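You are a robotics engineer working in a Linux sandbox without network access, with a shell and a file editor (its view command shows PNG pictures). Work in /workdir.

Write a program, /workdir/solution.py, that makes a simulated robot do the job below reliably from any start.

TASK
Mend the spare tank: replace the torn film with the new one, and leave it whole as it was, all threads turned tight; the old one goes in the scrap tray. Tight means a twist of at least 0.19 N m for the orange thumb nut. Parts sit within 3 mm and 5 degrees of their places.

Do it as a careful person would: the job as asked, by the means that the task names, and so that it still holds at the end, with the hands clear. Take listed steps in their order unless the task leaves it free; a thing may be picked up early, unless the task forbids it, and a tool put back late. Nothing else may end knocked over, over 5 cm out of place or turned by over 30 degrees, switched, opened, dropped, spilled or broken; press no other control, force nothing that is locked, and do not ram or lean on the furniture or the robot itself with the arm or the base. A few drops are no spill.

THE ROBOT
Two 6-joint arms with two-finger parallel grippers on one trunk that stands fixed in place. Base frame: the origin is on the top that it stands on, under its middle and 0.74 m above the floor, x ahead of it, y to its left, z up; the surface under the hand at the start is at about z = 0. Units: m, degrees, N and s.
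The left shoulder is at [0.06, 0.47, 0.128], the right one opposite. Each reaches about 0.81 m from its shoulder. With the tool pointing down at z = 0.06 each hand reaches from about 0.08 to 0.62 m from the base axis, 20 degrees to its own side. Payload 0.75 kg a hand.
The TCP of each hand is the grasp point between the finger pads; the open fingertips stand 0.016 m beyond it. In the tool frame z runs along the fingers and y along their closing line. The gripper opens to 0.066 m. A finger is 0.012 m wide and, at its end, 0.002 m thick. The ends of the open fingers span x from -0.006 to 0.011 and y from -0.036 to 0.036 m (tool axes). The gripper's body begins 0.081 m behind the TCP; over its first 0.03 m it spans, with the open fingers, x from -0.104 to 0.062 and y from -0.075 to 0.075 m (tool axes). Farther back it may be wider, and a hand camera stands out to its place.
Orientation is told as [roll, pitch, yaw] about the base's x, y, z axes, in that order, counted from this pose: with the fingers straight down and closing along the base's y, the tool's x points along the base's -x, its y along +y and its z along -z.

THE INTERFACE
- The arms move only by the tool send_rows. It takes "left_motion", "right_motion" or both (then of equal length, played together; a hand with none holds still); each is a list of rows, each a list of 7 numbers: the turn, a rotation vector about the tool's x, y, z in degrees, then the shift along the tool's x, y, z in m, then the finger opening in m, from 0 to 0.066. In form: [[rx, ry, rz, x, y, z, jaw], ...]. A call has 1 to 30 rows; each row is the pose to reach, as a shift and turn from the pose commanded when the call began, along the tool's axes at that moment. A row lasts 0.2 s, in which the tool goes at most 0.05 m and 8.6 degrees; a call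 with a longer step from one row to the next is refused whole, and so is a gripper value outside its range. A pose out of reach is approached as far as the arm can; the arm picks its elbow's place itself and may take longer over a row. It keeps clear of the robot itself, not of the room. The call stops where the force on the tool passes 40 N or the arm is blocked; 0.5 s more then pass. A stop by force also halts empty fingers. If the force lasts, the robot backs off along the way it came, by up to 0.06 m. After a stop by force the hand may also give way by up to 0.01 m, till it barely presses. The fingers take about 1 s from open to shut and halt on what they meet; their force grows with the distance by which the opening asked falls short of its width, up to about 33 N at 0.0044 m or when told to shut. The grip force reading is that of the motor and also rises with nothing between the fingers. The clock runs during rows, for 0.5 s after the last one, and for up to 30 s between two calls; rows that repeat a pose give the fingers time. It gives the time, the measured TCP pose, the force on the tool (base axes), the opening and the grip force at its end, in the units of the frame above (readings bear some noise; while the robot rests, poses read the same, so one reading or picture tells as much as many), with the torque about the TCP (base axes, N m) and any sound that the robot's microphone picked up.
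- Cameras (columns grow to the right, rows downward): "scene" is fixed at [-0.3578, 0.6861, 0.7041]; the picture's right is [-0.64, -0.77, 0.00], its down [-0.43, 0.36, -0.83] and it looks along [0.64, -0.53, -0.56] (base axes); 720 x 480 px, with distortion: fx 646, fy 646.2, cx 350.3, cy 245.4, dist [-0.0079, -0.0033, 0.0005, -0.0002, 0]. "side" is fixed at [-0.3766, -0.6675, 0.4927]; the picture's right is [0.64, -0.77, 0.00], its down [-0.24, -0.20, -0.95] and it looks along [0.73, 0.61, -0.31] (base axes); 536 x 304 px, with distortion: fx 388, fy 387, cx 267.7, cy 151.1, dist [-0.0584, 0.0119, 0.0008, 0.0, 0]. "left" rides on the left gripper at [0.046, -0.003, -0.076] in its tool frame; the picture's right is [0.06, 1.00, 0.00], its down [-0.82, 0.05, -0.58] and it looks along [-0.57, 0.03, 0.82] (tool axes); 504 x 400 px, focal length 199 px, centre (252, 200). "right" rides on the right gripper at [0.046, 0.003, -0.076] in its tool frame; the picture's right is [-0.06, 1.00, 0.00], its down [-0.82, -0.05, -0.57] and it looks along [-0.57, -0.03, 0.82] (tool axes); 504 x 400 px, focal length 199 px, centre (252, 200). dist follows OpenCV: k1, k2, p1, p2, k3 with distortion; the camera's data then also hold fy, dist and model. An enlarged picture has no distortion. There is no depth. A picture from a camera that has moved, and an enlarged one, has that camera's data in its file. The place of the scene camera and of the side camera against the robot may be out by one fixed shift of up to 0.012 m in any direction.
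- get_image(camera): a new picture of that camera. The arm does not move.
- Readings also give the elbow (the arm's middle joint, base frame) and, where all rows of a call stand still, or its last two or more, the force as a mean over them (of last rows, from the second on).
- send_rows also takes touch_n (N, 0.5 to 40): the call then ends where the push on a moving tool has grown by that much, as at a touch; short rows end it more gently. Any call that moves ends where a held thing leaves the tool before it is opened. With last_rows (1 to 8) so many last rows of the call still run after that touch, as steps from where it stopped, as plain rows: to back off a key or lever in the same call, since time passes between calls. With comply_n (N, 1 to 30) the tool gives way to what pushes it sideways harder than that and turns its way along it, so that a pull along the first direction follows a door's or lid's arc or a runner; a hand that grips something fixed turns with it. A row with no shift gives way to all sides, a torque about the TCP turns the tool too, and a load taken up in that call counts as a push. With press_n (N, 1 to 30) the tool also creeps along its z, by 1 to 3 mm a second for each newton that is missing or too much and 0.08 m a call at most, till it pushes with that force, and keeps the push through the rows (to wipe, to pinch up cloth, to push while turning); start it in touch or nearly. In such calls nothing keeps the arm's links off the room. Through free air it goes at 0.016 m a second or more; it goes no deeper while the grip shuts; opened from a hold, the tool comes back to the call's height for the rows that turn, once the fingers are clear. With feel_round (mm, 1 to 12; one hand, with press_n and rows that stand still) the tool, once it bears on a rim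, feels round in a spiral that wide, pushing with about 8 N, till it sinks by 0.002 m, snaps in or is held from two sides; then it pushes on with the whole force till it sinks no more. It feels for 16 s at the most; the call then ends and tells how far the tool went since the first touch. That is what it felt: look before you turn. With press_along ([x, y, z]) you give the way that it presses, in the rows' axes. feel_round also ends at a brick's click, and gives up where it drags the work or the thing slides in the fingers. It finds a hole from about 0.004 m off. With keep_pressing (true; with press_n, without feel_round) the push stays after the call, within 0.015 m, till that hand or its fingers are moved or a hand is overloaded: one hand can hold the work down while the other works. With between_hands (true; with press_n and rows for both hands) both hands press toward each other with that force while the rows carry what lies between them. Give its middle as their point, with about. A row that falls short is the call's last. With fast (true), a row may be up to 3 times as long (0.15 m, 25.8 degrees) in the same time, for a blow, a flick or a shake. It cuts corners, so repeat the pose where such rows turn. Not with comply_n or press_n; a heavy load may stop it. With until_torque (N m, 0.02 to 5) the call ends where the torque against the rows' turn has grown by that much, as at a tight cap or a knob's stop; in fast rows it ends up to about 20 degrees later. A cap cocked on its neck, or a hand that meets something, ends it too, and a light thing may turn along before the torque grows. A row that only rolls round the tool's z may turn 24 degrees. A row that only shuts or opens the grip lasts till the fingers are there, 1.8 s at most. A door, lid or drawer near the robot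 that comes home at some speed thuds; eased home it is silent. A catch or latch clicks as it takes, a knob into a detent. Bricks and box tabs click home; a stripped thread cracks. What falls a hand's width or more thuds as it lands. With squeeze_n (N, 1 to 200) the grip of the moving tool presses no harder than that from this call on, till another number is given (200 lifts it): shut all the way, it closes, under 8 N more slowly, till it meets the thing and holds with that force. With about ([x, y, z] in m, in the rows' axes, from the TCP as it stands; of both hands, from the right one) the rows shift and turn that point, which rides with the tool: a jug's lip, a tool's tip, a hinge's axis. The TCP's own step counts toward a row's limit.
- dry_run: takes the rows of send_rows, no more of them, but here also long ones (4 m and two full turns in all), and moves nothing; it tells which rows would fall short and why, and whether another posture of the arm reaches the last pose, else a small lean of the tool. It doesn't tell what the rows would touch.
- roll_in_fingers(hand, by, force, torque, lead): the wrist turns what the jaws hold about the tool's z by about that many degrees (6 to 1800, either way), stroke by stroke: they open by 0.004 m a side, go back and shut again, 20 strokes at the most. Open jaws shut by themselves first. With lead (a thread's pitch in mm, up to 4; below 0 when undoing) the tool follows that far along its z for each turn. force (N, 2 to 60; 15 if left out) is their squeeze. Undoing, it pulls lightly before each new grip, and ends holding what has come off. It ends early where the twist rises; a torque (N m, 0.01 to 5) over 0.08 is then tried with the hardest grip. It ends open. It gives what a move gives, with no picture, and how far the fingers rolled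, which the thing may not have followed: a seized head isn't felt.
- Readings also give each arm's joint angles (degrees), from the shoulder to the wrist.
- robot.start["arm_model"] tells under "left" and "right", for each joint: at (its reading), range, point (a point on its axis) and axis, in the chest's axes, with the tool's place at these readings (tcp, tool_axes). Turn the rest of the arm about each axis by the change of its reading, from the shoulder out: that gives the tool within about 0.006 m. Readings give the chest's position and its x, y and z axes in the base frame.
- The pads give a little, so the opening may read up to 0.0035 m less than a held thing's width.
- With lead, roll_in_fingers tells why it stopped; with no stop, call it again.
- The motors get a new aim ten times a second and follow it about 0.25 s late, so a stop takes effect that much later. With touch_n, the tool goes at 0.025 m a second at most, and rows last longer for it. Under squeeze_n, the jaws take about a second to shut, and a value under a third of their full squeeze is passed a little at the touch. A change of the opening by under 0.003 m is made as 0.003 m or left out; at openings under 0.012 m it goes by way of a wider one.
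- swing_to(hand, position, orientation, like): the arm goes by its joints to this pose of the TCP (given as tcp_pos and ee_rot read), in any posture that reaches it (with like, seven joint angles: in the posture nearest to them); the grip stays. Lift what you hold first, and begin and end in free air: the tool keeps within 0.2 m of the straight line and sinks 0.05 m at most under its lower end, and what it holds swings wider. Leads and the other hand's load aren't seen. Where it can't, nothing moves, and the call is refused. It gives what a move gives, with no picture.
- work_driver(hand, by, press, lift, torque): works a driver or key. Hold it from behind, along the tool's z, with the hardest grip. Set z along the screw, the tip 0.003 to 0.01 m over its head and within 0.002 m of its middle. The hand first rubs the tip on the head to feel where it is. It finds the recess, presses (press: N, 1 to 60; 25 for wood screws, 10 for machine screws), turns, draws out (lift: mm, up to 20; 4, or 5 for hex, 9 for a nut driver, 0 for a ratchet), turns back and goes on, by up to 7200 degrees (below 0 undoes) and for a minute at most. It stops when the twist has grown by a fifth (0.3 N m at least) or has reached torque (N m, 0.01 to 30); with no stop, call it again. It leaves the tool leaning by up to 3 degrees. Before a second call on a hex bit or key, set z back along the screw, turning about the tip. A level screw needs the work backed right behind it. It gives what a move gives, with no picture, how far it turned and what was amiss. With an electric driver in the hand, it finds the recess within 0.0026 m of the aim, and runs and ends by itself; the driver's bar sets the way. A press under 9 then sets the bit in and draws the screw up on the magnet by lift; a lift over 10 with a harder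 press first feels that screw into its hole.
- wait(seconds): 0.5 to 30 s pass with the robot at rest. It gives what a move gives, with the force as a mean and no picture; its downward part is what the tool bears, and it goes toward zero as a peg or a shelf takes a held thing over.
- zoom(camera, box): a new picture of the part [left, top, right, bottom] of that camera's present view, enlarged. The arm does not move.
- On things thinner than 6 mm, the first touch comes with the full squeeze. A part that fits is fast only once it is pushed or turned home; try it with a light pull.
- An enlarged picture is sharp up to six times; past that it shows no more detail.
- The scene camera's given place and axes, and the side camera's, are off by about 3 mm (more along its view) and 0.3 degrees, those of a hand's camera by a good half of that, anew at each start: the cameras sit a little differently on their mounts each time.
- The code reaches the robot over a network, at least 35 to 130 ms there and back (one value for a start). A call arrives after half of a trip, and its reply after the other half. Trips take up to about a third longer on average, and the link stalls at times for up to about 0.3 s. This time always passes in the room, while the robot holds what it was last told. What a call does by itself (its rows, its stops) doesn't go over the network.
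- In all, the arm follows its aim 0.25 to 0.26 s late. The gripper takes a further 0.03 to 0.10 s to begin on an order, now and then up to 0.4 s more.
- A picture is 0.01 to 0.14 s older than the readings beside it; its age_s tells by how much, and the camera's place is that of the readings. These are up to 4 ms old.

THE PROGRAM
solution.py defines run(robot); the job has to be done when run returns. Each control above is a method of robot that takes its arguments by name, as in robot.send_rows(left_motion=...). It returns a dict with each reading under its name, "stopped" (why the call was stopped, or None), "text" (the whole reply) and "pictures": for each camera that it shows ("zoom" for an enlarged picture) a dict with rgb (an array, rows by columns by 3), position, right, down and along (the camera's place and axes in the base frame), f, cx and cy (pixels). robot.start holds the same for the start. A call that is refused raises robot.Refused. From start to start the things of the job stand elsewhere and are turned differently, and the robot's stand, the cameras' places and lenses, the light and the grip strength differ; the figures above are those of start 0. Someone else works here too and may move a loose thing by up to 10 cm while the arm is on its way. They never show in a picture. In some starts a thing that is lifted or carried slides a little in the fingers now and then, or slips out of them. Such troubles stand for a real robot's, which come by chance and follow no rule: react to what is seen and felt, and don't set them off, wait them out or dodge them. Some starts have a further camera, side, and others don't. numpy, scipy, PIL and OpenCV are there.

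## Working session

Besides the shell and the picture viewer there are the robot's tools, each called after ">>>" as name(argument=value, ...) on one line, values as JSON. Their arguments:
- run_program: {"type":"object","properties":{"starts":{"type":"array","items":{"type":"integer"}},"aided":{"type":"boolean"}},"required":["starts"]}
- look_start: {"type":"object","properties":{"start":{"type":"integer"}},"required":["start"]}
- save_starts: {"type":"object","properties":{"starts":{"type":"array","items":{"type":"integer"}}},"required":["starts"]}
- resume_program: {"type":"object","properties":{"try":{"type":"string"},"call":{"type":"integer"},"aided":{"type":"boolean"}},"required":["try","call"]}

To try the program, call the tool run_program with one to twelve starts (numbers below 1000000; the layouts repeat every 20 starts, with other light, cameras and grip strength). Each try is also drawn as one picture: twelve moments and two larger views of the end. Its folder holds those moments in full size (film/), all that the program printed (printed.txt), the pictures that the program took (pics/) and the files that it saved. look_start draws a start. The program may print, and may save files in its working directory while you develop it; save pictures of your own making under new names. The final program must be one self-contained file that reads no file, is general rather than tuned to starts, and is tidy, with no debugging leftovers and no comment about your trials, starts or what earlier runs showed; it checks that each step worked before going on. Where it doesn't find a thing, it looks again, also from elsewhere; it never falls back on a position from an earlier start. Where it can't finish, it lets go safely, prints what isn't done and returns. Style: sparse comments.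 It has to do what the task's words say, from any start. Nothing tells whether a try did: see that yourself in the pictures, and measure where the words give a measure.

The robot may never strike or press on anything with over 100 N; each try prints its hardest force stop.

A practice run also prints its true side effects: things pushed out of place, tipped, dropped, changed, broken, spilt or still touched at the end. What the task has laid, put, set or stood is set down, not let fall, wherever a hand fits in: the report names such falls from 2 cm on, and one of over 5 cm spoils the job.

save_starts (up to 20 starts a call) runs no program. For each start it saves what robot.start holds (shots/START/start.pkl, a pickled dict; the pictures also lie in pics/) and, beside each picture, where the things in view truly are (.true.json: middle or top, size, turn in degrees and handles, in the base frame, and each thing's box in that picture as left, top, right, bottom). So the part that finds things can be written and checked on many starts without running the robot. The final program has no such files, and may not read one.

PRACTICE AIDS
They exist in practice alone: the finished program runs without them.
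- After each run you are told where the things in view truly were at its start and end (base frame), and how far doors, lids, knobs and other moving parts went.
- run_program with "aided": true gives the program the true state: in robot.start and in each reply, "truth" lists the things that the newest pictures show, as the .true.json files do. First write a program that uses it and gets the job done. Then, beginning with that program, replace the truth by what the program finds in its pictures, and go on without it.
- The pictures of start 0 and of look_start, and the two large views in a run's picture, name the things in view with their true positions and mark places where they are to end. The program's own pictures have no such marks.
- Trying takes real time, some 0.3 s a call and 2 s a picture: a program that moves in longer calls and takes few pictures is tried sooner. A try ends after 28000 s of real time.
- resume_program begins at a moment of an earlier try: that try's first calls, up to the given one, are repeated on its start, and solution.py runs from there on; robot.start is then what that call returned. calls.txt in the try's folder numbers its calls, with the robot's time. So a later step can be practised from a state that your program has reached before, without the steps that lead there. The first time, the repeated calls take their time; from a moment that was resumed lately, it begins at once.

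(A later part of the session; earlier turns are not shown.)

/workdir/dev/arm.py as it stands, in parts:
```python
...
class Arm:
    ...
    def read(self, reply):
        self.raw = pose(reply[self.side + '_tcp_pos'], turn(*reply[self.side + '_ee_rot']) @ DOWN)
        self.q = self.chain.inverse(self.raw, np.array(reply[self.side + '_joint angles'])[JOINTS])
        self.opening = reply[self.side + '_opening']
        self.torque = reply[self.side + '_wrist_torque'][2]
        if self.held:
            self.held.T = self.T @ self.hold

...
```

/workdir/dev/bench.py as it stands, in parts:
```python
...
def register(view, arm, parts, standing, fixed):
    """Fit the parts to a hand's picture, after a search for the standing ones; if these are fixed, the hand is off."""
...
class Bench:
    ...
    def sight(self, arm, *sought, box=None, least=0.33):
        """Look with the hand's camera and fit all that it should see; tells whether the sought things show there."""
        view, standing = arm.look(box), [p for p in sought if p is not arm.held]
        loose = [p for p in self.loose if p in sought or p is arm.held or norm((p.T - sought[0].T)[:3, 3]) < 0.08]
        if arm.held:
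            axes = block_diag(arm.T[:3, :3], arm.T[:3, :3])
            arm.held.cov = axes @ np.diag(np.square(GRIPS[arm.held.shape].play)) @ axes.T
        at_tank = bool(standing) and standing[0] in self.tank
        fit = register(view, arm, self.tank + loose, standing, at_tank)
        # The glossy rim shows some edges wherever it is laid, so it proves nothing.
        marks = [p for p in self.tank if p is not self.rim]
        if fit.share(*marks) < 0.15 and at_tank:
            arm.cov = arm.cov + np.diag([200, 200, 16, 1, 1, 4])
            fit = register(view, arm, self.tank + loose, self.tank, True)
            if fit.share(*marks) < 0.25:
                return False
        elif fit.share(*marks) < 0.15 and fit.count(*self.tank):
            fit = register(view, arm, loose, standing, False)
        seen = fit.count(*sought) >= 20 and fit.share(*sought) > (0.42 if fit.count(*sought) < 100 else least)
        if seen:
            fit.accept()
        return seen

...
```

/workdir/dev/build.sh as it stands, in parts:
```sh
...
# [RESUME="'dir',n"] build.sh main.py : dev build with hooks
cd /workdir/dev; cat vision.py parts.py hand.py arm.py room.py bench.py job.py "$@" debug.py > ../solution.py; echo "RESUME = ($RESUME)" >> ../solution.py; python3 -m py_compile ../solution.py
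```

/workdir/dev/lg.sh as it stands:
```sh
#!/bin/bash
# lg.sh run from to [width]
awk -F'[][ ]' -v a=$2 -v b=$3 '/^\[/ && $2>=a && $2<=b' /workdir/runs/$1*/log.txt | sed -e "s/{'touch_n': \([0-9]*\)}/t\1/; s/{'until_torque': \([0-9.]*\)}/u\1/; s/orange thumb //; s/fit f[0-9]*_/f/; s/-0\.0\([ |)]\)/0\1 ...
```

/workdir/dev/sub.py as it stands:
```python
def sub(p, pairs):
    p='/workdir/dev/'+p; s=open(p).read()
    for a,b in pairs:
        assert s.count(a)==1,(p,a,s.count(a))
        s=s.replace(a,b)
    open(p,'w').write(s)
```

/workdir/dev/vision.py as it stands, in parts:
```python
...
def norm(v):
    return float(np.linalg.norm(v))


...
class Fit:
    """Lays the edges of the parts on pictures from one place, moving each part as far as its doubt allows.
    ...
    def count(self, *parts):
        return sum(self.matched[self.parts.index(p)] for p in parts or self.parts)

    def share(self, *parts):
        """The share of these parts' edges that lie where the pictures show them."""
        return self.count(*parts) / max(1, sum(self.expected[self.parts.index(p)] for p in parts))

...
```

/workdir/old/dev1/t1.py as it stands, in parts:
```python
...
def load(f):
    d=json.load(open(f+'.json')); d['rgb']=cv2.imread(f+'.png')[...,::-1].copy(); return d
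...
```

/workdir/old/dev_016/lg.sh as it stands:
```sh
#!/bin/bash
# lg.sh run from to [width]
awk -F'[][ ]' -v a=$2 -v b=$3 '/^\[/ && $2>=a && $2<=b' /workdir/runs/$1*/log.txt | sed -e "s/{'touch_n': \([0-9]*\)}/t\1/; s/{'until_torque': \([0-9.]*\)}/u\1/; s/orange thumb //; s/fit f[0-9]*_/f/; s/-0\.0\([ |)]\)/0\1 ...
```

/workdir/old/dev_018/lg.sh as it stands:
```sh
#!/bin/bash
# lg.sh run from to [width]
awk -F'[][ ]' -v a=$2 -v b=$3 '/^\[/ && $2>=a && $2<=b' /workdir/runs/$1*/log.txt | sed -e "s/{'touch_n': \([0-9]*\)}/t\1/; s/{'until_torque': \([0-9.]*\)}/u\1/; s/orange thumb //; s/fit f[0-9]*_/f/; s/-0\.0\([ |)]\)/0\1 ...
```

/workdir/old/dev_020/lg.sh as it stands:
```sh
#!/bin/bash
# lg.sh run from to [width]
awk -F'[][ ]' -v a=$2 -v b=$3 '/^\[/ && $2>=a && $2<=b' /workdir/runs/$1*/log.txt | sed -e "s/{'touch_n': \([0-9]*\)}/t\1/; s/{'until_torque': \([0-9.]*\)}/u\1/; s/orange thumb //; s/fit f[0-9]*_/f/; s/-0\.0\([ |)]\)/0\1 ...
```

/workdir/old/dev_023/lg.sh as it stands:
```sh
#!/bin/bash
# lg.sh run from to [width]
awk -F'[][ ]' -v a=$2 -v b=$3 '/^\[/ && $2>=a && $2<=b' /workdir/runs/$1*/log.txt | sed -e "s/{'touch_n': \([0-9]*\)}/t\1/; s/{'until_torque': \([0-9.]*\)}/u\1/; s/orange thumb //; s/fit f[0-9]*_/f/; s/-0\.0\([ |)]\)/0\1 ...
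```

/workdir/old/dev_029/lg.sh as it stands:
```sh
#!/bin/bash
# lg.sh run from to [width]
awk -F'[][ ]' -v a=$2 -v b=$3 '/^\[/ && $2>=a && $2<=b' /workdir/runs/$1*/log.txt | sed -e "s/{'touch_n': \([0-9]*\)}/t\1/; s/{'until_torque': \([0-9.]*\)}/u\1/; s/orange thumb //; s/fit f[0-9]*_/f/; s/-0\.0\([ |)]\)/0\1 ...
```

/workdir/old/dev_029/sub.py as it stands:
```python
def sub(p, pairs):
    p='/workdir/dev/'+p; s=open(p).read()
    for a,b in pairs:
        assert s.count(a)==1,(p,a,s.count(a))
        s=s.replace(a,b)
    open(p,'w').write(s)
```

```bash
cd /workdir; dev/lg.sh 030_start2321 396 412 230 | grep -v "TRUTH \(torn\|new\|scrap\|leaf\|wooden\|steel\|black\|red\)"; grep -n "CARRY\|SEATED" runs/030_start5324/log.txt | cut -c1-110 | sed -n 8,14p; ls runs/030_start2321 | grep "f040[2-5]"
```

```text
[396 781s] f186 <genexpr><register stop 0/21 new 25/43 gask 1/7 rim 0/6 nut 81/81 arm [-0.09 -0.03 -0.06 0.01 -0. -0.01]
[396 781s] f187 <genexpr><register stop 0/21 new 25/43 gask 1/7 rim 0/6 nut 81/81 arm [-0.09 -0.03 -0.06 0.01 -0. -0.01]
[397 784s] send l 9 t5 [307.6 190.7 18.4] [0.4 2.2 -42.9] F [-0.2 -0.7 0.5] Tz 0 op 39.6 0 lower<approach
[398 786s] send l 2 [307.5 190.6 18.1] [0.4 2.2 -43.0] F [0.7 0 6.5] Tz 0 op 25.2 32.8 grip<take
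[398 786s] TRUTH nut (159 184 8 y-112 t0) (191 -167 8 y-93 t0) (304 185 8 y-92 t0) (286 -166 8 y-59 t0)
[399 788s] send l 8 [305.8 190.8 37.4] [0.1 2.3 -42.9] F [0.9 0.2 -2.1] Tz 0.03 op 25.2 32.9 take<carry
[399 788s] TRUTH nut (159 184 8 y-112 t0) (191 -167 8 y-93 t0) (302 186 27 y-92 t0) (286 -166 8 y-59 t0)
[400 788s] f188 <genexpr><register stop 0/20 new 22/42 gask 0/6 rim 8/14 nut 61/63 (306.9 191.5 19.1|0.2 0.3 45.1) arm [-0.2 -0.05 -0.04 0.03 -0. -0. ]
[401 790s] send l 6 [305.4 190.6 91.9] [0.1 2.3 -43.0] F [0.7 -0.1 -0.8] Tz 0 op 25.2 32.8 rise<travel
[401 790s] TRUTH nut (159 184 8 y-112 t0) (191 -167 8 y-93 t0) (302 186 82 y-92 t0) (286 -166 8 y-59 t0)
[402 792s] send l 7 [313.7 70.1 85.2] [0.5 2.0 -43.3] F [-1.6 3.6 -0.2] Tz 0.01 op 25.2 32.6 travel<slip_on
[402 792s] TRUTH nut (159 184 8 y-112 t0) (191 -167 8 y-93 t0) (309 65 75 y-93 t0) (286 -166 8 y-59 t0)
[403 793s] send l 3 [309.9 73. 78.4] [0.9 2.0 -43.2] F [2.1 -3.2 -0.1] Tz -0.02 op 25.2 33.4 settle<slip_on
[403 793s] TRUTH nut (159 184 8 y-112 t0) (191 -167 8 y-93 t0) (305 68 69 y-93 t0) (286 -166 8 y-59 t0)
[404 793s] f189 <genexpr><register stop 0/54 plat 12/12 new 0/83 gask 0/48 rim 250/347 nut 60/62 (311.4 73.7 60.2|0.2 -0.2 44.8) arm [0.99 0.02 -0.64 0.33 -0.04 0.02]
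[404 793s] f190 <genexpr><register stop 0/54 plat 12/12 new 0/69 gask 2/52 rim 242/337 nut 60/62 (311.4 73.7 60.2|0.2 -0.2 44.8) arm [1.05 0.01 -0.69 0.32 -0.02 0.03]
[404 793s] f191 <genexpr><register stop 0/54 plat 13/13 new 0/71 gask 0/37 rim 246/343 nut 60/62 (311.4 73.7 60.2|0.2 -0.2 44.8) arm [1.09 0.02 -0.78 0.33 0.04 0.04]
[404 793s] f192 <genexpr><register stop 46/78 plat 0/28 new 0/84 gask 5/45 rim 7/149 nut 61/63 (311.4 73.7 60.2|0.1 -0.2 44.8) arm [-28.43 -35.83 0.61 0.08 0.35 0.04]
[404 793s] TROUBLE the nut and the studs are not seen together
[405 797s] send l 3 [309.1 73.4 90.5] [0.9 2.1 -43.2] F [-0.2 0 -1.4] Tz -0.02 op 25.2 32.8 rise<travel
[405 797s] TRUTH nut (159 184 8 y-112 t0) (191 -167 8 y-93 t0) (305 68 81 y-93 t0) (286 -166 8 y-59 t0)
[406 799s] send l 7 [308.1 190.3 93. ] [0.4 1.7 -43.1] F [0.9 -2.7 0.3] Tz 0.03 op 25.2 32.7 travel<set_down
[406 799s] TRUTH nut (159 184 8 y-112 t0) (191 -167 8 y-93 t0) (305 186 83 y-92 t0) (286 -166 8 y-59 t0)
[407 799s] f193 <genexpr><register stop 0/73 plat 9/11 new 39/71 (243.6 17.0 8.0|0.0 0 0.0) gask 0/40 rim 216/300 (244.3 16.9 15.0|0 0 0.1) nut 61/63 (309.7 191.0 74.7|-0.4 0 45.0) arm [-0.26 -0.17 0.13 -0.12 -0.13 0.11]
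[408 801s] send l 7 [306.2 191.6 30.6] [0.4 1.9 -43.0] F [0.0 -0.3 2.5] Tz -0.03 op 25.2 32.8 settle<set_down
[408 801s] TRUTH nut (159 184 8 y-112 t0) (191 -167 8 y-93 t0) (303 187 20 y-92 t0) (286 -166 8 y-59 t0)
[409 803s] send l 6 t5 [305.3 191. 18. ] [0.4 1.8 -43.0] F [0.0 -0.4 0.6] Tz -0.01 op 25.2 33.1 STOP row 6 lower<set_down
[409 803s] TRUTH nut (159 184 8 y-112 t0) (191 -167 8 y-93 t0) (302 186 8 y-92 t0) (286 -166 8 y-59 t0)
[410 804s] send l 2 [305.3 191. 18. ] [0.4 1.9 -43.0] F [-0.5 0.3 0.1] Tz -0.01 op 40.2 0 grip<release
[411 806s] send l 6 [306.8 189.5 57.2] [0.4 1.2 -43.2] F [-0.1 0.1 -2.5] Tz 0.04 op 40.2 0 release<set_down
[412 806s] f194 <genexpr><register stop 0/27 new 27/52 gask 2/13 rim 24/37 nut 79/81 (307.1 192.3 0|0 0 45.0) arm [-0.13 -0.18 -0.45 -0.07 -0.05 0.04]
[412 806s] f195 <genexpr><register stop 0/27 new 29/52 gask 2/13 rim 24/37 nut 79/81 (307.1 192.3 0|0 0 45.0) arm [-0.14 -0.19 -0.46 -0.06 -0.04 0.04]
496:[260 585s] CARRY new film right 0.1536367438858705 (259.1 -524.2 26.0|4.6 -1.8 4.4)
670:[349 702s] SEATED True [-0.4903 -0.4776 0.1858 0.1731]
672:[349 702s] CARRY gasket left -0.05093526924749794 (93.9 264.9 41.1|0.1 -0.0 -91.2)
817:[424 807s] SEATED True [-0.3656 -0.7278 -0.2577 0.1046]
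819:[424 807s] CARRY rim left 0.15552084666609486 (78.5 289.6 21.0|-0.0 0.1 -90.9)
906:[470 872s] SEATED True [-0.4875 -0.8528 -1.22 -0.8547]
908:[470 872s] CARRY nut left -0.061975652801372676 (195.8 184.0 19.0|0.0 0.0 -105.0)
f0404_189.jpg
f0404_190.jpg
f0404_191.jpg
f0404_192.jpg
```

```bash
cd /workdir/runs/030_start2321; python3 - <<'EOF'
import cv2,numpy as np
names=['f0396_186','f0404_189','f0404_192','f0407_193']
ims=[cv2.imread(n+'.jpg') for n in names]
cv2.imwrite('/tmp/a.jpg',np.vstack([np.hstack(ims[:2]),np.hstack(ims[2:])]))
EOF
cd /workdir; dev/lg.sh 030_start2321 275 395 250 | grep "register\|CARRY\|SEATED" | awk '{k=$1} k!=p{print} {p=k}' | cut -c1-230 | tail -42;  dev/lg.sh 030_start2321 413 432 250 | grep "register\|CARRY\|SEATED" | cut -c1-230
```

```text
[276 617s] f124 <genexpr><register stop 24/24 plat 40/90 (244.0 17.2 0|0.0 0 -0.2) new 110/142 (268.5 16.9 60.2|-0.3 0.2 0) arm [0.38 -0.8 0.3 0.09 0.03 0.16]
[277 617s] f126 <genexpr><register stop 24/24 plat 36/90 new 109/142 (268.4 17.7 60.2|-0.3 -0.1 -0.2) arm [0.05 0.06 0.11 0. 0.01 0.04]
[282 623s] f128 <genexpr><register stop 57/59 plat 16/56 new 108/139 (244.7 17.2 52.5|0.4 0 -0.4) arm [-0.15 -0.15 -0.04 -0.03 0.03 -0.19]
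[287 629s] f130 <genexpr><register stop 60/61 plat 27/81 new 111/138 (243.4 17.9 40.7|0.4 0.4 0.1) arm [-0.01 0.53 0.15 -0.19 0.02 -0.02]
[289 633s] f132 <genexpr><register stop 78/80 plat 3/12 new 108/133 (243.5 17.2 11.1|0.6 0.1 0) arm [-0.39 -0.47 -0.27 0.04 -0.09 0.04]
[293 638s] f134 <genexpr><register stop 98/100 plat 42/79 new 176/209 (243.8 17.4 7.6|0.1 0.2 -0.1) arm [0.19 0.11 -0.16 0.15 -0.05 0.01]
[298 649s] f136 <genexpr><register rim 99/149 gask 261/263 arm [-0.48 -1.46 -3.33 0.12 -0.31 -0.13]
[302 653s] f138 <genexpr><register rim 107/149 gask 191/193 arm [0.27 0.1 0.05 -0.02 -0.1 0.03]
[306 660s] f140 <genexpr><register stop 2/8 rim 238/360 gask 163/174 (-27.9 233.9 40.4|-0.1 -0.1 0.8) arm [-0.33 0.19 0.02 -0.06 -0.08 -0.04]
[309 666s] f141 <genexpr><register stop 122/136 plat 66/137 new 202/226 gask 157/168 (275.6 58.6 93.9|0.6 0 0.1) arm [-0.74 0.61 1.21 -0.21 -0.35 0.28]
[312 669s] f143 <genexpr><register stop 26/33 new 162/164 gask 168/175 (244.5 -9.8 59.6|-0.1 0.1 -0.2) arm [1.47 0.25 -0.57 -0.05 0.08 0.06]
[313 669s] f145 <genexpr><register stop 26/33 new 162/164 gask 169/175 (243.1 -10.1 60.2|0 0.1 -0.3) arm [0.04 -0.07 -0.01 0. 0.01 0.01]
[318 675s] f146 <genexpr><register stop 62/64 plat 4/7 new 181/195 gask 167/175 (244.2 17.3 52.7|0.1 0.1 -0.6) arm [-0.27 -0.07 0.13 -0.04 -0.03 -0.08]
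[323 680s] f148 <genexpr><register stop 53/53 plat 4/6 new 182/194 gask 168/176 (245.0 16.7 52.9|-0.1 0.1 -0.5) arm [0.15 0.04 0.36 -0. -0.01 0.01]
[328 686s] f149 <genexpr><register stop 53/54 plat 11/15 new 183/196 gask 168/177 (246.1 16.1 54.7|-0.4 -0.1 -0.2) arm [0.08 -0.04 -0.24 -0. 0.03 0.03]
[333 691s] f150 <genexpr><register stop 53/54 plat 7/8 new 183/194 gask 171/177 (244.9 17.4 53.0|0.2 0 -0.3) arm [-0.26 0.09 -0.09 0.02 0.01 -0.05]
[336 695s] f151 <genexpr><register stop 44/45 plat 20/23 new 170/181 gask 156/173 (244.8 16.6 40.3|0.1 0 -0.3) arm [0.28 0.21 0.31 0.01 0. 0.04]
[338 698s] f152 <genexpr><register stop 47/58 plat 26/57 new 47/99 gask 145/167 (244.7 17.3 13.6|0.0 0.1 -0.2) arm [0.24 -0.09 -0.25 -0.01 0.03 -0.04]
[343 705s] f153 <genexpr><register stop 63/74 plat 41/63 new 52/89 gask 283/287 arm [-0.36 0.07 -0.18 -0.05 -0.02 0.06]
[346 710s] f155 <genexpr><register rim 564/617 (-29.6 232.1 -0.1|0.1 0 0.3) arm [-0.34 -0.21 -0.76 0.41 -0.14 -0.03]
[351 717s] f157 <genexpr><register rim 427/548 (-29.0 232.5 -0.1|0.1 0 0.3) arm [0.12 0.07 0.33 0. 0.01 0. ]
[356 726s] f159 <genexpr><register rim 303/403 (-27.5 234.4 16.9|0.3 -0.3 0.3) arm [0. 0. 0. 0. 0. 0.]
[359 732s] f160 <genexpr><register stop 92/120 plat 42/72 (244.2 16.9 0|0.0 0 0) new 37/47 gask 94/103 (244.2 17.5 12.0|0.0 0 0) rim 361/407 (275.7 57.9 92.4|0.5 0.2 -0.1) arm [-1.96 -1.18 1.16 -0.31 -0.51 0.13]
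[363 737s] f162 <genexpr><register stop 25/29 plat 2/12 new 41/41 gask 108/114 rim 345/408 (244.2 -8.6 59.0|0.0 0 0) arm [1.5 0.29 -0.77 0.05 0.07 -0.16]
[364 737s] f164 <genexpr><register stop 25/29 plat 5/12 new 41/41 gask 109/114 rim 341/406 (242.8 -8.8 59.9|0.0 0 0.1) arm [0.02 -0.09 -0.04 0.02 0.01 -0.01]
[369 744s] f165 <genexpr><register stop 78/84 new 48/55 gask 79/90 rim 346/405 (243.7 18.0 53.1|0.1 0.2 0) arm [0.11 0.83 0.51 -0.02 0.09 0.1 ]
[374 750s] f167 <genexpr><register stop 80/84 new 55/62 gask 81/91 rim 347/403 (244.2 16.6 52.8|-0.1 0.1 -0.1) arm [-0.28 -0.22 -0.03 -0.01 0.02 -0.07]
[377 754s] f168 <genexpr><register stop 65/71 new 39/53 gask 67/76 rim 319/391 (243.7 16.6 39.9|-0.1 -0.1 -0.1) arm [0.18 0.07 0.05 -0.03 -0. -0.01]
[379 756s] f169 <genexpr><register stop 45/53 new 35/64 gask 66/73 rim 294/391 (244.4 16.5 33.3|0.1 0.2 -0.1) arm [0.2 0.18 -0.01 0.01 -0.01 0.03]
[381 758s] f170 <genexpr><register stop 34/40 plat 13/30 new 30/60 gask 32/40 rim 241/345 (244.8 16.9 25.4|-0.2 0 0.0) arm [0.21 0.02 0.31 -0.02 0.02 -0.01]
[383 760s] f171 <genexpr><register stop 33/41 plat 19/44 new 30/54 gask 37/47 rim 210/330 (244.1 16.8 17.3|-0.1 0.1 0.1) arm [-0.18 0.12 -0.05 0.01 0.01 -0.01]
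[387 765s] f172 <genexpr><register stop 61/107 plat 43/74 new 45/85 gask 62/123 rim 339/466 (244.2 16.3 15.0|0.1 -0.1 0) arm [-0.23 -0.4 -0.57 -0.09 0.03 0.03]
[390 774s] f180 <genexpr><register stop 2/86 plat 1/4 new 31/105 gask 0/51 rim 162/212 nut 68/76 (309.5 191.9 -0.1|0 0 45.0) arm [-1.81 -1.39 1.16 -0.34 0.14 -0.11]
[393 778s] f184 <genexpr><register stop 0/20 new 26/43 gask 0/6 rim 0/5 nut 82/82 (309.3 192.0 0|0 0 45.0) arm [-1.58 -0.78 1.25 -0.2 0.15 -0.06]
[415 811s] f196 <genexpr><register stop 97/169 plat 44/66 new 49/59 gask 48/62 rim 457/569 (244.2 16.5 15.0|0 0 0) arm [1.39 -0.77 -0. 0.6 0.1 -0.15]
[415 811s] f197 <genexpr><register stop 97/169 plat 40/64 new 49/59 gask 48/62 rim 454/565 (244.1 16.5 15.0|0 0 0) arm [1.4 -0.77 -0.01 0.6 0.1 -0.15]
[418 815s] f198 <genexpr><register stop 20/87 plat 68/87 new 49/55 gask 9/28 rim 352/485 arm [0.67 0.39 0.06 0.12 0.02 0.08]
[418 815s] f199 <genexpr><register stop 20/87 plat 68/87 new 49/55 gask 9/28 rim 352/485 arm [0.67 0.39 0.07 0.13 0.02 0.08]
[421 823s] f200 <genexpr><register stop 18/121 plat 80/82 new 38/75 gask 51/70 rim 668/689 arm [-2.13 -1.57 0.12 -0.35 -0.03 -0.1 ]
[421 823s] f201 <genexpr><register stop 18/122 plat 81/83 new 38/75 gask 49/72 rim 668/689 arm [-2.13 -1.57 0.12 -0.35 -0.03 -0.1 ]
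[424 828s] f202 <genexpr><register stop 41/119 plat 26/29 new 17/43 gask 32/70 rim 212/248 arm [-0.43 0.89 0.84 -0.01 -0.19 -0. ]
[424 828s] f203 <genexpr><register stop 41/119 plat 26/29 new 17/43 gask 32/70 rim 212/248 arm [-0.43 0.89 0.84 -0.01 -0.19 -0. ]
[426 828s] CARRY nut left -0.051089287606464515 (306.8 192.1 18.3|0 0.9 29.9)
[429 839s] f237 <genexpr><register stop 10/60 plat 15/20 new 0/12 gask 1/12 rim 14/41 nut 76/76 (307.0 192.0 -0.9|-0.4 0.6 -0.1) arm [0.2 0.87 -0.26 0.13 -0.16 0.05]
[429 839s] f238 <genexpr><register stop 9/60 plat 15/20 new 0/12 gask 1/12 rim 14/41 nut 76/76 (307.1 192.0 -0.9|-0.4 0.6 -0.1) arm [0.2 0.87 -0.26 0.13 -0.16 0.05]
```

View /tmp/a.jpg

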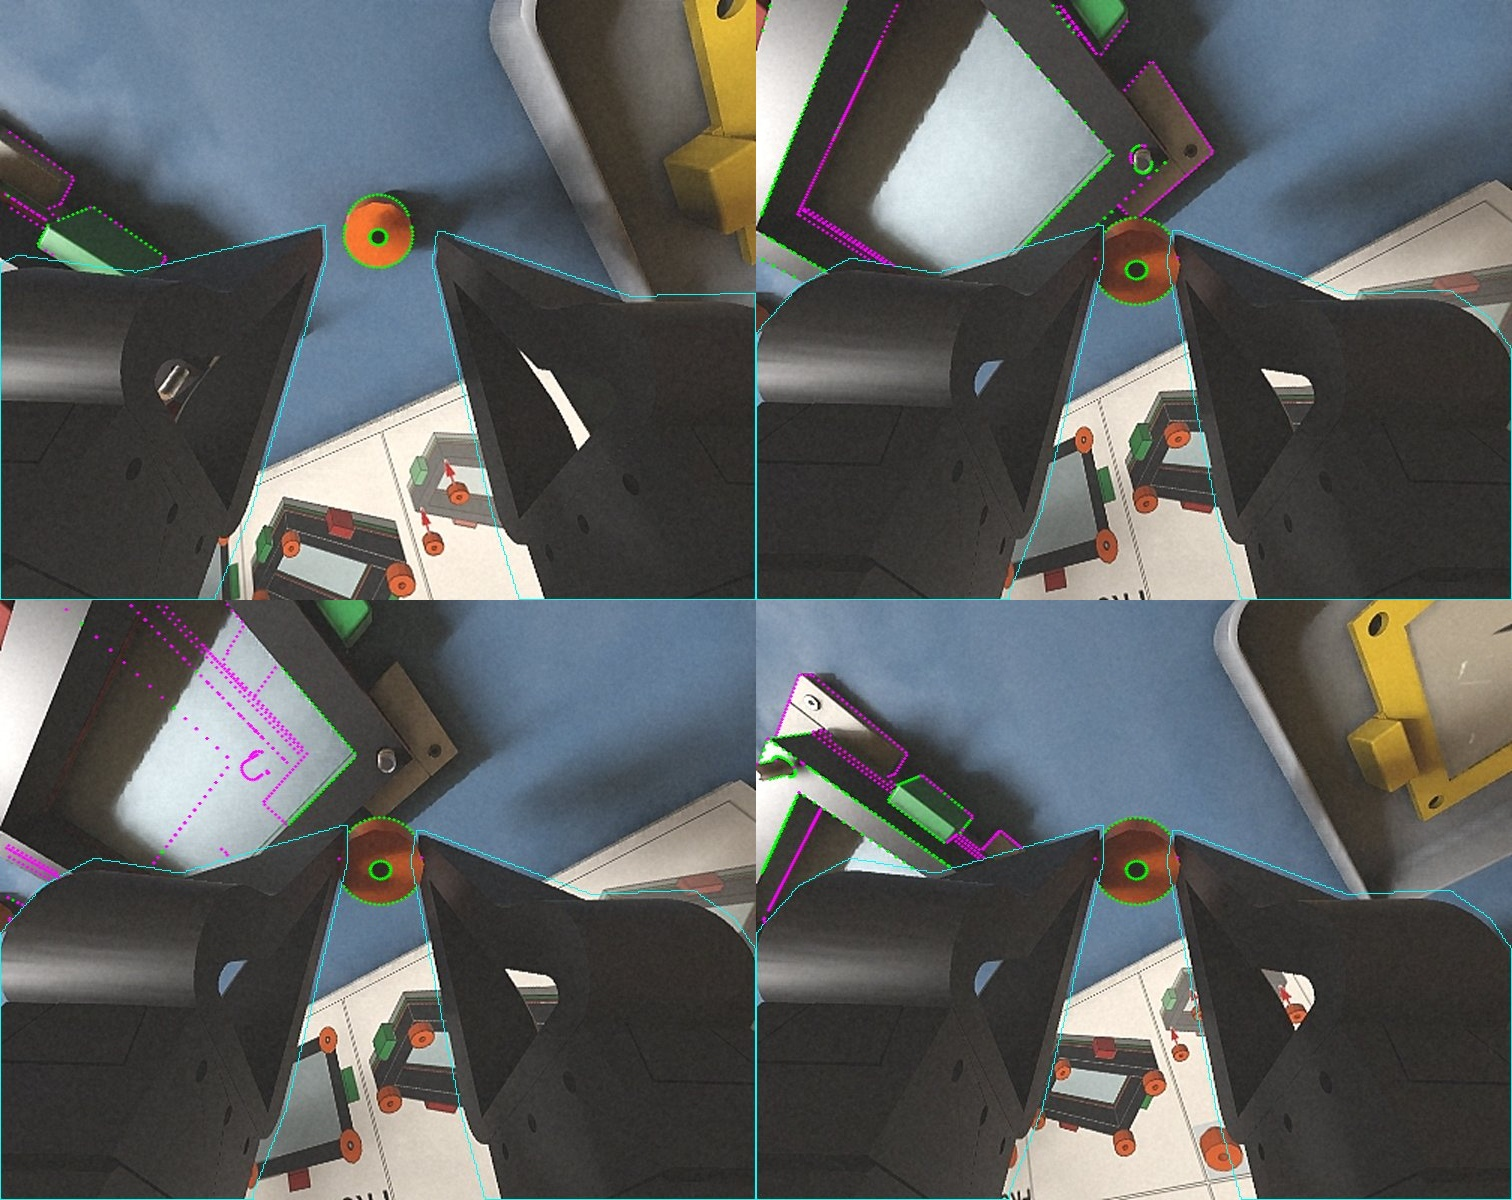

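```bash
cd /workdir; cat > dev/t29.py <<'EOF'
import pickle,glob,sys,numpy as np,itertools
rows=[]
for d in sorted(sum((glob.glob('/workdir/runs/%s_*'%r) for r in sys.argv[1:]),[])):
    try: fits=pickle.load(open(d+'/fits.pkl','rb'))
    except OSError: continue
    for call,rs in itertools.groupby([r for r in fits if r['arm'] and r['parts'][0][0]=='stops'],key=lambda r:r['call']):
        rs=list(rs); out=[]
        for r in rs:
            n=[p[0] for p in r['parts']]; z=[p[2][2,3] for p in r['parts']]; c=r['parts'][0][2][:2,3]
            tank=[i for i,p in enumerate(r['parts']) if not p[4] and np.linalg.norm(p[2][:2,3]-c)<.1]
            marks=[i for i in tank if n[i]!='rim']; rim=[i for i in tank if n[i]=='rim']
            f=lambda I:(r['matched'][I].sum(),r['expected'][I].sum())
            out.append((f(marks),f(rim),np.linalg.norm(r['x'][-1][:3]),r['matched'].sum(),r['arm'][1][0,0]))
        best=max((o for o in out if o[4]<150 or out[0][4]>=150),key=lambda o:o[3])
        if len({round(o[4]) for o in out})>1: print(d[-12:],call,' || '.join('m %d/%d r %d/%d d%.0f'%(*o[0],*o[1],o[2]) for o in out))
        for o in out:
            if o[1][1]>120 and best[0][0]>.4*best[0][1] and best[0][1]>60:
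                rows.append((o is best, abs(o[2]-best[2]), o[1][0]/o[1][1]))
rows=np.array(rows)
print('right fits, rim share percentiles',np.percentile(rows[rows[:,0]==1,2],[1,5,25,50,75]).round(2),(rows[:,0]==1).sum())
w=rows[(rows[:,0]==0)&(rows[:,1]>3)]
print('fits over 3 mm off',np.sort(w[:,2])[::-1][:25].round(2),len(w))
EOF
python3 dev/t29.py 020 021 022 023 024 029 030
```

```text
/021_start73 92 m 0/0 r 0/0 d0 || m 0/0 r 0/0 d0 || m 0/0 r 0/0 d0 || m 0/0 r 0/0 d0
/021_start92 104 m 0/0 r 0/0 d0 || m 0/0 r 0/0 d0 || m 0/0 r 0/0 d0 || m 0/0 r 0/0 d0
022_start102 234 m 0/0 r 0/0 d0 || m 0/0 r 0/0 d0 || m 0/0 r 0/0 d0 || m 0/0 r 0/0 d0
/022_start99 415 m 5/87 r 0/0 d1 || m 5/87 r 0/0 d1 || m 16/21 r 0/0 d5 || m 16/21 r 0/0 d5
024_start114 516 m 9/71 r 0/79 d0 || m 10/70 r 1/79 d0 || m 10/72 r 2/78 d1 || m 12/69 r 46/79 d4
024_start116 400 m 10/92 r 108/148 d0 || m 9/93 r 108/148 d0 || m 25/89 r 90/141 d3 || m 15/100 r 86/100 d6
024_start117 614 m 14/142 r 34/156 d0 || m 71/148 r 128/188 d2 || m 71/148 r 128/188 d2
29_start5324 428 m 16/124 r 0/0 d0 || m 16/124 r 0/0 d0 || m 16/124 r 0/0 d0 || m 17/124 r 0/0 d2 || m 84/196 r 0/0 d10 || m 75/200 r 0/0 d9
30_start2321 404 m 12/197 r 250/347 d1 || m 14/187 r 242/337 d1 || m 13/175 r 246/343 d1 || m 51/235 r 7/149 d46
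right fits, rim share percentiles [0.32 0.44 0.61 0.73 0.82] 4108
fits over 3 mm off [0.93 0.77 0.69 0.64 0.61 0.6  0.6  0.6  0.6  0.6  0.59 0.59 0.59 0.58
 0.58 0.56 0.56 0.55 0.55 0.54 0.53 0.53 0.52 0.51 0.51] 109
```

```bash
cd /workdir; python3 - <<'EOF'
exec(open('/workdir/dev/sub.py').read())
sub('bench.py',[("""        # The glossy rim shows some edges wherever it is laid, so it proves nothing.
""","""        # The glossy rim shows some edges wherever it is laid, so alone it counts only if it fits closely.
"""),
("""            fit = register(view, arm, self.tank + loose, self.tank, True)
            if fit.share(*marks) < 0.25:
""","""            fit = max(fit, register(view, arm, self.tank + loose, self.tank, True), key=Fit.count)
            by_rim = self.rim in self.tank and fit.count(self.rim) > 100 and fit.share(self.rim) > 0.65
            if fit.share(*marks) < 0.25 and not by_rim:
""")])
EOF
dev/lg.sh 030_start5324 272 424 215 | grep -v "TRUTH \(torn\|nut\|scrap\|leaf\|wooden\|black\)" | awk '/register/{k=$1; if(k==p) next; p=k} {print}' | grep -v "settle<slip_on" | sed 's/<genexpr><register//' | awk '/TRUTH/{t=$0; next} /OFFSET|look_past|slip_on|is_on|SEAT|CARRY| f[0-9]/{print} /OFFSET/{print "      " t}' | head -110
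```

```text
[275 607s] f153  new 162/166 (248.2 -429.6 33.7|4.4 -2.5 5.3) arm [0. 0. 0. 0. 0. 0.]
[277 611s] send r 10 [219.3 -299.1 84.9] [1.4 -4.3 7.6] F [-1.0 -1.9 -0.9] Tz 0.03 op 12.0 33.4 travel<slip_on
[278 614s] send r 10 [169.7 -78.1 83.9] [0.1 -3.1 2.9] F [-0.7 -2.7 -0.5] Tz 0.01 op 12.0 32.9 travel<slip_on
[280 615s] f154  stop 25/28 plat 54/110 (137.5 5.0 0|0.0 0 0.9) new 149/166 (163.1 6.2 61.9|0.6 0.4 0.4) arm [0.64 2.86 0.06 0.1 -0.14 0.66]
[281 615s] f156  stop 25/27 plat 58/112 new 147/165 (163.4 3.3 61.7|0.6 0.6 -0.2) arm [-0.04 0.13 -0.01 -0.05 -0.05 0.02]
[286 621s] f158  stop 41/45 plat 44/52 new 148/165 (138.0 4.9 52.3|-0.2 -0.1 0.9) arm [0.28 -0.52 -0.18 0.07 0.18 0.02]
[286 621s] OFFSET [0.1 0.5 44.5 0.1 0.2 44.9 0.6 0.2 44.2 0.6 0.5 43.8]
      [285 621s] TRUTH new film (139 11 63 y92 t1)
[287 624s] send r 6 t5 [141.4 -74.9 64.6] [-0.3 -3.6 4.1] F [-0.5 -0.9 0.6] Tz -0.03 op 12.0 32.7 STOP row 4 lower<is_on
[288 625s] send r 5 t5 [141.3 -74.6 64.3] [-0.2 -3.6 4.2] F [0.6 1.6 1.1] Tz 0.01 op 12.0 33.3 STOP row 4 lower<is_on
[289 627s] send r 5 t12 [141.4 -74.1 64.3] [0.0 -3.6 3.9] F [-1.5 -0.7 10.7] Tz 0.05 op 12.0 33.0 lower<is_on
[290 627s] f160  stop 46/50 plat 42/56 new 146/166 (138.2 6.9 48.0|0.4 0.2 0.7) arm [0.2 -0.66 -0.09 0.21 0.03 -0.15]
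[290 627s] OFFSET [0.1 2.6 39.7 0.1 2.4 39.3 0.4 2.4 39.8 0.4 2.6 40.1]
      [289 627s] TRUTH new film (139 13 58 y92 t0)
[291 632s] send r 24 [140. -76. 63.4] [0.9 -4.1 4.4] F [-1.2 0.3 -1.9] Tz -0.06 op 12.0 32.7 slip_on<carry
[292 634s] send r 4 t5 [140. -75.6 63. ] [1.1 -4.1 4.4] F [0.3 0.3 0.8] Tz -0.03 op 12.0 33.3 STOP row 3 lower<is_on
[293 635s] send r 4 t12 [140.2 -76.1 63.1] [-0.2 -3.8 4.1] F [-0.7 -5.1 6.6] Tz -0.06 op 12.0 33.1 lower<is_on
[294 635s] f162  stop 42/49 plat 42/54 new 150/166 (136.7 5.5 47.3|0.7 -0.7 0.9) arm [0.07 0.27 -0.03 -0.02 0.07 0.02]
[294 635s] OFFSET [-0.9 0.4 37.9 -0.9 0.1 39.1 -0.5 0.1 40.9 -0.5 0.4 39.7]
      [293 635s] TRUTH new film (138 11 58 y92 t1)
[296 638s] send r 4 [172. -76.3 81.1] [-1.5 -3.0 4.2] F [-1.1 -2.3 -0.7] Tz -0.04 op 12.0 33.1 travel<slip_on
[298 640s] f164  stop 23/28 plat 56/102 new 152/168 (162.7 5.2 58.1|-0.4 0.2 0.9) arm [-0.27 0.34 0.58 -0.15 0.07 -0.28]
[299 640s] f166  stop 25/28 plat 42/108 new 152/168 (162.6 4.8 57.8|-0.2 0.2 1.2) arm [-0.01 -0.02 0.27 -0.05 0.01 -0.11]
[304 646s] f168  stop 40/46 plat 26/48 new 153/167 (138.5 4.0 51.4|-0.3 -0.3 0.8) arm [0.48 -0.29 -0.35 -0.03 0. -0.11]
[304 646s] OFFSET [0.1 -0.7 44. 0.1 -0.6 44.4 -0. -0.6 43.7 -0. -0.7 43.2]
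      [303 646s] TRUTH new film (140 10 62 y91 t1)
[305 648s] send r 6 t5 [142.2 -74.5 64.1] [-0.6 -3.4 3.6] F [0.3 0.3 0.1] Tz -0.01 op 12.0 33.1 STOP row 4 lower<is_on
[306 649s] send r 4 t5 [142. -74.5 64.1] [-0.6 -3.3 3.6] F [0.5 -1.4 0.6] Tz -0.06 op 12.0 32.9 STOP row 4 lower<is_on
[307 650s] send r 4 t12 [142. -74.3 64. ] [-0.5 -3.2 3.5] F [0.8 -1.1 8.8] Tz 0.03 op 12.0 33.0 lower<is_on
[308 650s] f170  stop 45/50 plat 24/58 new 151/162 (138.2 6.9 47.2|0.4 0.3 0.8) arm [-0.05 -0.32 -0.39 0.07 -0.01 -0.07]
[308 650s] OFFSET [0.4 2.3 39.4 0.4 2.4 38.9 0.3 2.4 39.7 0.3 2.3 40.1]
      [305 648s] TRUTH new film (140 12 58 y91 t0)
[309 656s] send r 24 [142. -74.2 64. ] [-0.1 -3.5 3.8] F [-1.3 -3.3 10.4] Tz 0.16 op 12.0 33.2 slip_on<carry
[310 658s] send r 5 t5 [141.5 -75.8 64.5] [-0.6 -3.4 3.8] F [-1.1 -2.0 -0.7] Tz 0.03 op 12.0 33.1 STOP row 4 lower<is_on
[311 659s] send r 5 t12 [141.3 -74.6 63.8] [-0.8 -3.4 3.3] F [0.7 -4.6 8.6] Tz 0.12 op 12.0 33.4 lower<is_on
[312 661s] send r 4 t12 [141.5 -74.4 63.8] [-0.3 -3.5 3.6] F [-2.6 -7.3 17.7] Tz 0.18 op 12.0 32.9 lower<is_on
[313 661s] f172  stop 43/49 plat 26/58 new 145/161 (137.2 7.2 48.1|0.7 -0.1 1.2) arm [0.03 -0.26 -0.12 -0. -0.02 -0.09]
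[313 661s] OFFSET [-0.2 2.3 39.2 -0.2 3. 39.3 -1.3 2.9 41.1 -1.3 2.2 41.1]
      [312 661s] TRUTH new film (139 12 59 y92 t1)
[315 664s] send r 4 [171.9 -74.3 80.5] [-1.3 -3.2 3.2] F [-1.2 -1.2 -0.7] Tz -0.06 op 12.0 33.0 travel<slip_on
[317 665s] f174  stop 24/25 plat 34/84 (137.8 4.6 0|0.0 0 0.8) new 147/160 (163.5 5.2 59.4|-0.1 0.1 0.7) arm [-0.5 0.33 0.37 0.01 0.07 -0.11]
[318 665s] f176  stop 25/25 plat 22/86 new 146/160 (163.9 4.9 59.0|-0.1 0.1 0.8) arm [0.06 0.05 0.31 -0.02 0.01 -0.05]
[323 671s] f178  stop 43/43 plat 22/62 new 151/167 (136.9 7.6 55.3|0.3 -0.3 0.9) arm [0.55 0.43 -0.03 -0.08 0.11 0.14]
[323 671s] OFFSET [-1.1 2.5 46.6 -1.1 2.6 47.3 -1.2 2.6 48.2 -1.2 2.5 47.5]
      [322 671s] TRUTH new film (139 13 66 y91 t0)
[328 677s] f180  stop 41/43 plat 32/62 new 151/165 (138.2 6.6 54.6|0.2 -0.1 0.9) arm [0.13 0.07 0.03 -0.07 0.06 0.07]
[328 677s] OFFSET [0.5 1.9 46.1 0.5 1.8 46.4 0.5 1.8 47.2 0.5 1.9 46.9]
      [327 677s] TRUTH new film (141 12 65 y91 t0)
[333 682s] f182  stop 38/46 plat 28/56 new 152/166 (136.9 3.7 53.0|-0.2 0 0.8) arm [0.05 -0.08 -0.07 -0.1 0.08 0.07]
[333 682s] OFFSET [-0.7 -0.9 45.3 -0.7 -0.9 45.4 -0.8 -0.9 45.2 -0.8 -1. 45. ]
      [332 682s] TRUTH new film (139 10 64 y91 t1)
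[338 688s] f184  stop 41/44 plat 18/58 new 147/163 (138.4 5.1 51.9|-0.3 -0.3 0.5) arm [-0. -0.07 -0.24 -0. -0.05 -0.08]
[338 688s] OFFSET [0.2 0.6 44.4 0.2 0.3 44.8 0.7 0.3 44. 0.7 0.6 43.6]
      [337 688s] TRUTH new film (141 11 63 y91 t1)
[339 690s] send r 6 t5 [141.4 -77.2 63.6] [-0.9 -3.0 3.2] F [-0.6 -0.6 -0.4] Tz -0.01 op 12.0 32.9 STOP row 5 lower<is_on
[340 691s] send r 4 t5 [141.4 -76.3 59.4] [-0.2 -3.2 3.1] F [-1.3 -0.6 0.8] Tz -0.01 op 12.0 32.8 lower<is_on
[341 692s] send r 3 t5 [141.5 -76.3 57.1] [-0.4 -3.2 3.4] F [-2.0 -3.3 0.7] Tz -0.04 op 12.0 32.8 lower<is_on
[342 692s] f186  stop 47/49 plat 38/77 new 150/164 (137.5 4.9 40.9|0.5 -0.3 0.8) arm [-0.19 -0.28 -0.09 -0.16 -0.05 -0.02]
[342 692s] OFFSET [-0. 0.5 32.2 -0. 0.5 32.6 0. 0.4 34.4 0.1 0.5 33.9]
      [341 692s] TRUTH new film (140 10 51 y91 t0)
[343 696s] send r 13 t8 [141.2 -75.9 26.2] [-1.0 -2.9 3.3] F [-0.5 0.5 0.7] Tz 0.02 op 12.0 33.3 slide<slip_on
[344 696s] f188  stop 71/81 plat 37/95 new 133/165 (137.5 5.4 9.2|0 0.1 0.7) arm [-1.11 -0.69 0.26 0. 0.07 0.04]
[345 698s] send r 3 t5 [141.4 -76.3 25.5] [-0.8 -3.0 3.5] F [1.1 2.3 -0.6] Tz -0.08 op 12.0 33.2 lower<slip_on
[346 699s] send r 3 t5 [141.4 -76.5 25.3] [-0.6 -3.2 3.7] F [0.3 3.0 -0.7] Tz -0.07 op 12.0 33.4 lower<slip_on
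[348 702s] send r 6 [140.6 -76.5 60.7] [-0.9 -3.1 3.9] F [-0.8 1.0 -2.6] Tz 0.04 op 28.0 0 release<slip_on
[349 702s] f190  stop 87/89 plat 69/123 new 189/212 (138.0 5.8 7.8|0.3 0 0.9) arm [0.94 0.56 0.23 0.05 -0.09 -0.11]
[349 702s] SEATED True [-0.4903 -0.4776 0.1858 0.1731]
[349 702s] CARRY gasket left -0.05093526924749794 (93.9 264.9 41.1|0.1 0 -91.2)
[353 712s] f192  stop 78/135 plat 93/189 (137.6 4.8 0|0.0 0 1.0) new 313/372 (137.7 6.0 8.0|0.0 0 0.9) rim 70/174 gask 165/206 (29.2 268.3 20.0|0 -0.1 -1.4) arm [-3.47 -0.7 -0.24 -0.49 -0.6 -0.33]
[358 718s] f194  stop 56/121 plat 91/196 new 299/348 rim 50/141 gask 136/155 arm [0.65 0.1 -0.06 0.12 -0.04 0.06]
[363 725s] f196  stop 54/120 plat 99/196 new 286/343 rim 56/170 gask 123/134 arm [-0.07 -0.33 0.03 -0.03 0.04 -0.01]
[368 733s] f198  stop 45/83 plat 76/127 new 199/245 rim 109/237 gask 98/121 (30.9 269.2 38.9|-0.1 0.3 -1.1) arm [0.39 0.47 -0.6 -0.03 0.02 -0.02]
[370 739s] send l 10 [225.3 75. 105. ] [0.8 -1.9 -89.5] F [-0.2 3.0 -0.4] Tz 0.02 op 12.0 32.5 travel<look_past
[371 740s] send l 4 [198.1 46.3 119.8] [0.7 -2.2 -88.7] F [-0.9 3.2 -0.8] Tz -0.01 op 12.0 32.6 travel<look_past
[372 740s] f199  stop 99/140 plat 9/67 (137.4 5.4 0|0.0 0 1.0) new 130/200 gask 133/147 (135.2 46.5 96.3|-0.5 0 0.7) arm [1.7 -0.42 1.45 -0.02 0.22 -0.18]
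[373 743s] send l 5 [200.9 -24.9 92.9] [0.5 -1.9 -88.6] F [-1.2 4.7 -1.4] Tz -0.04 op 12.0 33.3 travel<slip_on
[375 744s] f201  stop 29/34 new 46/120 gask 139/147 (137.0 -20.4 59.3|0.2 0.4 1.0) arm [-0.03 0.19 -0.32 0.06 -0.03 -0.02]
[376 744s] f203  stop 29/34 new 47/121 gask 140/147 (137.0 -20.6 59.5|0.2 0.4 1.0) arm [0.02 -0.08 0.06 0.04 -0.01 -0.03]
[381 750s] f205  stop 42/63 new 45/106 gask 136/147 (137.0 4.0 54.2|-0.3 0 1.1) arm [0.04 0.15 0.12 -0.04 0.01 0.12]
[381 750s] OFFSET [-0.4 -1.4 42.4 -0.4 -1.3 42.4 -0.5 -1.3 41.8 -0.5 -1.4 41.8]
      [380 750s] TRUTH red gasket (140 9 65 y-89 t1)
[386 756s] f207  stop 46/67 new 58/115 gask 137/148 (137.6 5.4 53.2|0.1 0 1.0) arm [0.3 -0.2 -0.23 -0. 0.08 0.03]
[386 756s] OFFSET [-0.1 0.3 41.1 -0.1 0.3 41.2 -0.1 0.3 41.5 -0.1 0.3 41.4]
      [385 756s] TRUTH red gasket (140 11 64 y-89 t1)
[387 759s] send l 6 t5 [203.4 4.4 71.2] [0.8 -2.2 -88.6] F [-0.1 -0.1 0.0] Tz -0.03 op 12.0 32.8 STOP row 6 lower<is_on
[388 760s] send l 4 t5 [203.4 4.1 70.8] [0.9 -2.3 -88.5] F [0.4 0.4 0.3] Tz -0.03 op 12.0 32.7 STOP row 4 lower<is_on
[389 762s] send l 4 t12 [203.6 4.1 70.5] [0.8 -2.4 -88.5] F [1.3 0.8 7.8] Tz -0.19 op 12.0 33.0 lower<is_on
[390 762s] f209  stop 45/59 new 67/97 gask 112/118 (138.8 4.3 46.1|-1.1 0.6 0.7) arm [0.21 0.03 -0.2 -0.05 0.12 0.01]
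[390 762s] OFFSET [0.7 -0.8 35.9 0.8 -1.3 35.1 1.6 -1.4 32.4 1.6 -0.8 33.1]
      [388 760s] TRUTH red gasket (142 10 56 y-89 t1)
[391 767s] send l 24 [203.7 3.8 71. ] [1.1 -1.8 -88.5] F [-0.7 -1.5 5.3] Tz 0 op 12.0 32.6 slip_on<carry
[392 769s] send l 4 t5 [203.6 5.7 72. ] [1.1 -1.2 -88.6] F [-1.1 3.9 -1.3] Tz -0.03 op 12.0 32.9 STOP row 3 lower<is_on
[393 770s] send l 4 t12 [204.2 4.7 71.2] [1.4 -1.4 -88.4] F [-0.1 5.1 8.4] Tz -0.26 op 12.0 33.0 lower<is_on
[394 772s] send l 4 t12 [204.5 4. 71. ] [1.5 -1.6 -88.4] F [-0.4 5.6 17.2] Tz -0.25 op 12.0 33.3 lower<is_on
[395 772s] f210  stop 49/58 new 52/96 gask 129/131 (139.6 4.8 46.8|-0.5 0.5 0.5) arm [0.01 -0.05 -0.29 -0.02 0.02 -0.03]
[395 772s] OFFSET [1.5 -0.1 36. 1.5 -1. 35.2 2.9 -1. 34.1 2.9 -0.1 34.8]
      [394 772s] TRUTH red gasket (143 10 57 y-89 t0)
[397 775s] send l 5 [200.2 41.8 121.1] [1.9 -1.7 -87.3] F [0.3 -3.1 0.3] Tz 0.02 op 12.0 33.2 travel<look_past
[398 775s] f211  stop 91/135 plat 12/59 new 123/194 (137.7 5.6 8.0|0.0 0 0.9) gask 124/132 (135.5 41.1 96.4|-0.7 0.1 1.8) arm [-0.42 -0.17 0.71 -0.03 0.07 -0.03]
[399 777s] send l 5 [202.3 -24.7 92.9] [2.1 -1.4 -87.7] F [-1.7 3.7 -1.4] Tz 0.01 op 12.0 32.9 travel<slip_on
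[401 778s] f213  stop 30/34 new 46/116 gask 124/132 (139.3 -20.9 58.2|0.0 -0.2 1.4) arm [0.01 -0. -0.4 0.02 -0.18 -0.06]
[402 778s] f215  stop 28/34 new 45/116 gask 124/132 (139.2 -21.0 58.8|0.1 -0.1 1.4) arm [-0.05 -0.1 0.05 0.02 -0.03 -0.02]
[407 785s] f216  stop 39/63 new 45/99 gask 116/125 (138.1 4.0 52.6|-0.5 -0.2 1.3) arm [0.02 0.24 0.01 0.02 0.06 0.09]
[407 785s] OFFSET [0.9 -1.6 41. 0.9 -1.2 41.4 0.3 -1.3 40.1 0.3 -1.6 39.6]
      [406 785s] TRUTH red gasket (141 9 63 y-89 t1)
[412 790s] f218  stop 42/63 new 56/108 gask 112/134 (137.9 5.4 52.2|-0.1 -0.3 0.9) arm [0.16 -0.11 -0.27 -0. 0.07 -0.01]
[412 790s] OFFSET [0.2 0.2 40.2 0.2 0. 40.8 0.5 0.1 40.6 0.5 0.3 40. ]
      [411 790s] TRUTH red gasket (141 10 63 y-89 t1)
[413 793s] send l 6 t5 [202.4 4.2 71. ] [1.1 -1.0 -88.5] F [-0.7 2.1 -0.6] Tz 0.01 op 12.0 33.2 STOP row 6 lower<is_on
[414 794s] send l 4 t5 [202.3 3. 71.3] [1.6 -1.3 -88.2] F [1.0 -0.9 0.3] Tz -0.06 op 12.0 33.6 STOP row 4 lower<is_on
```

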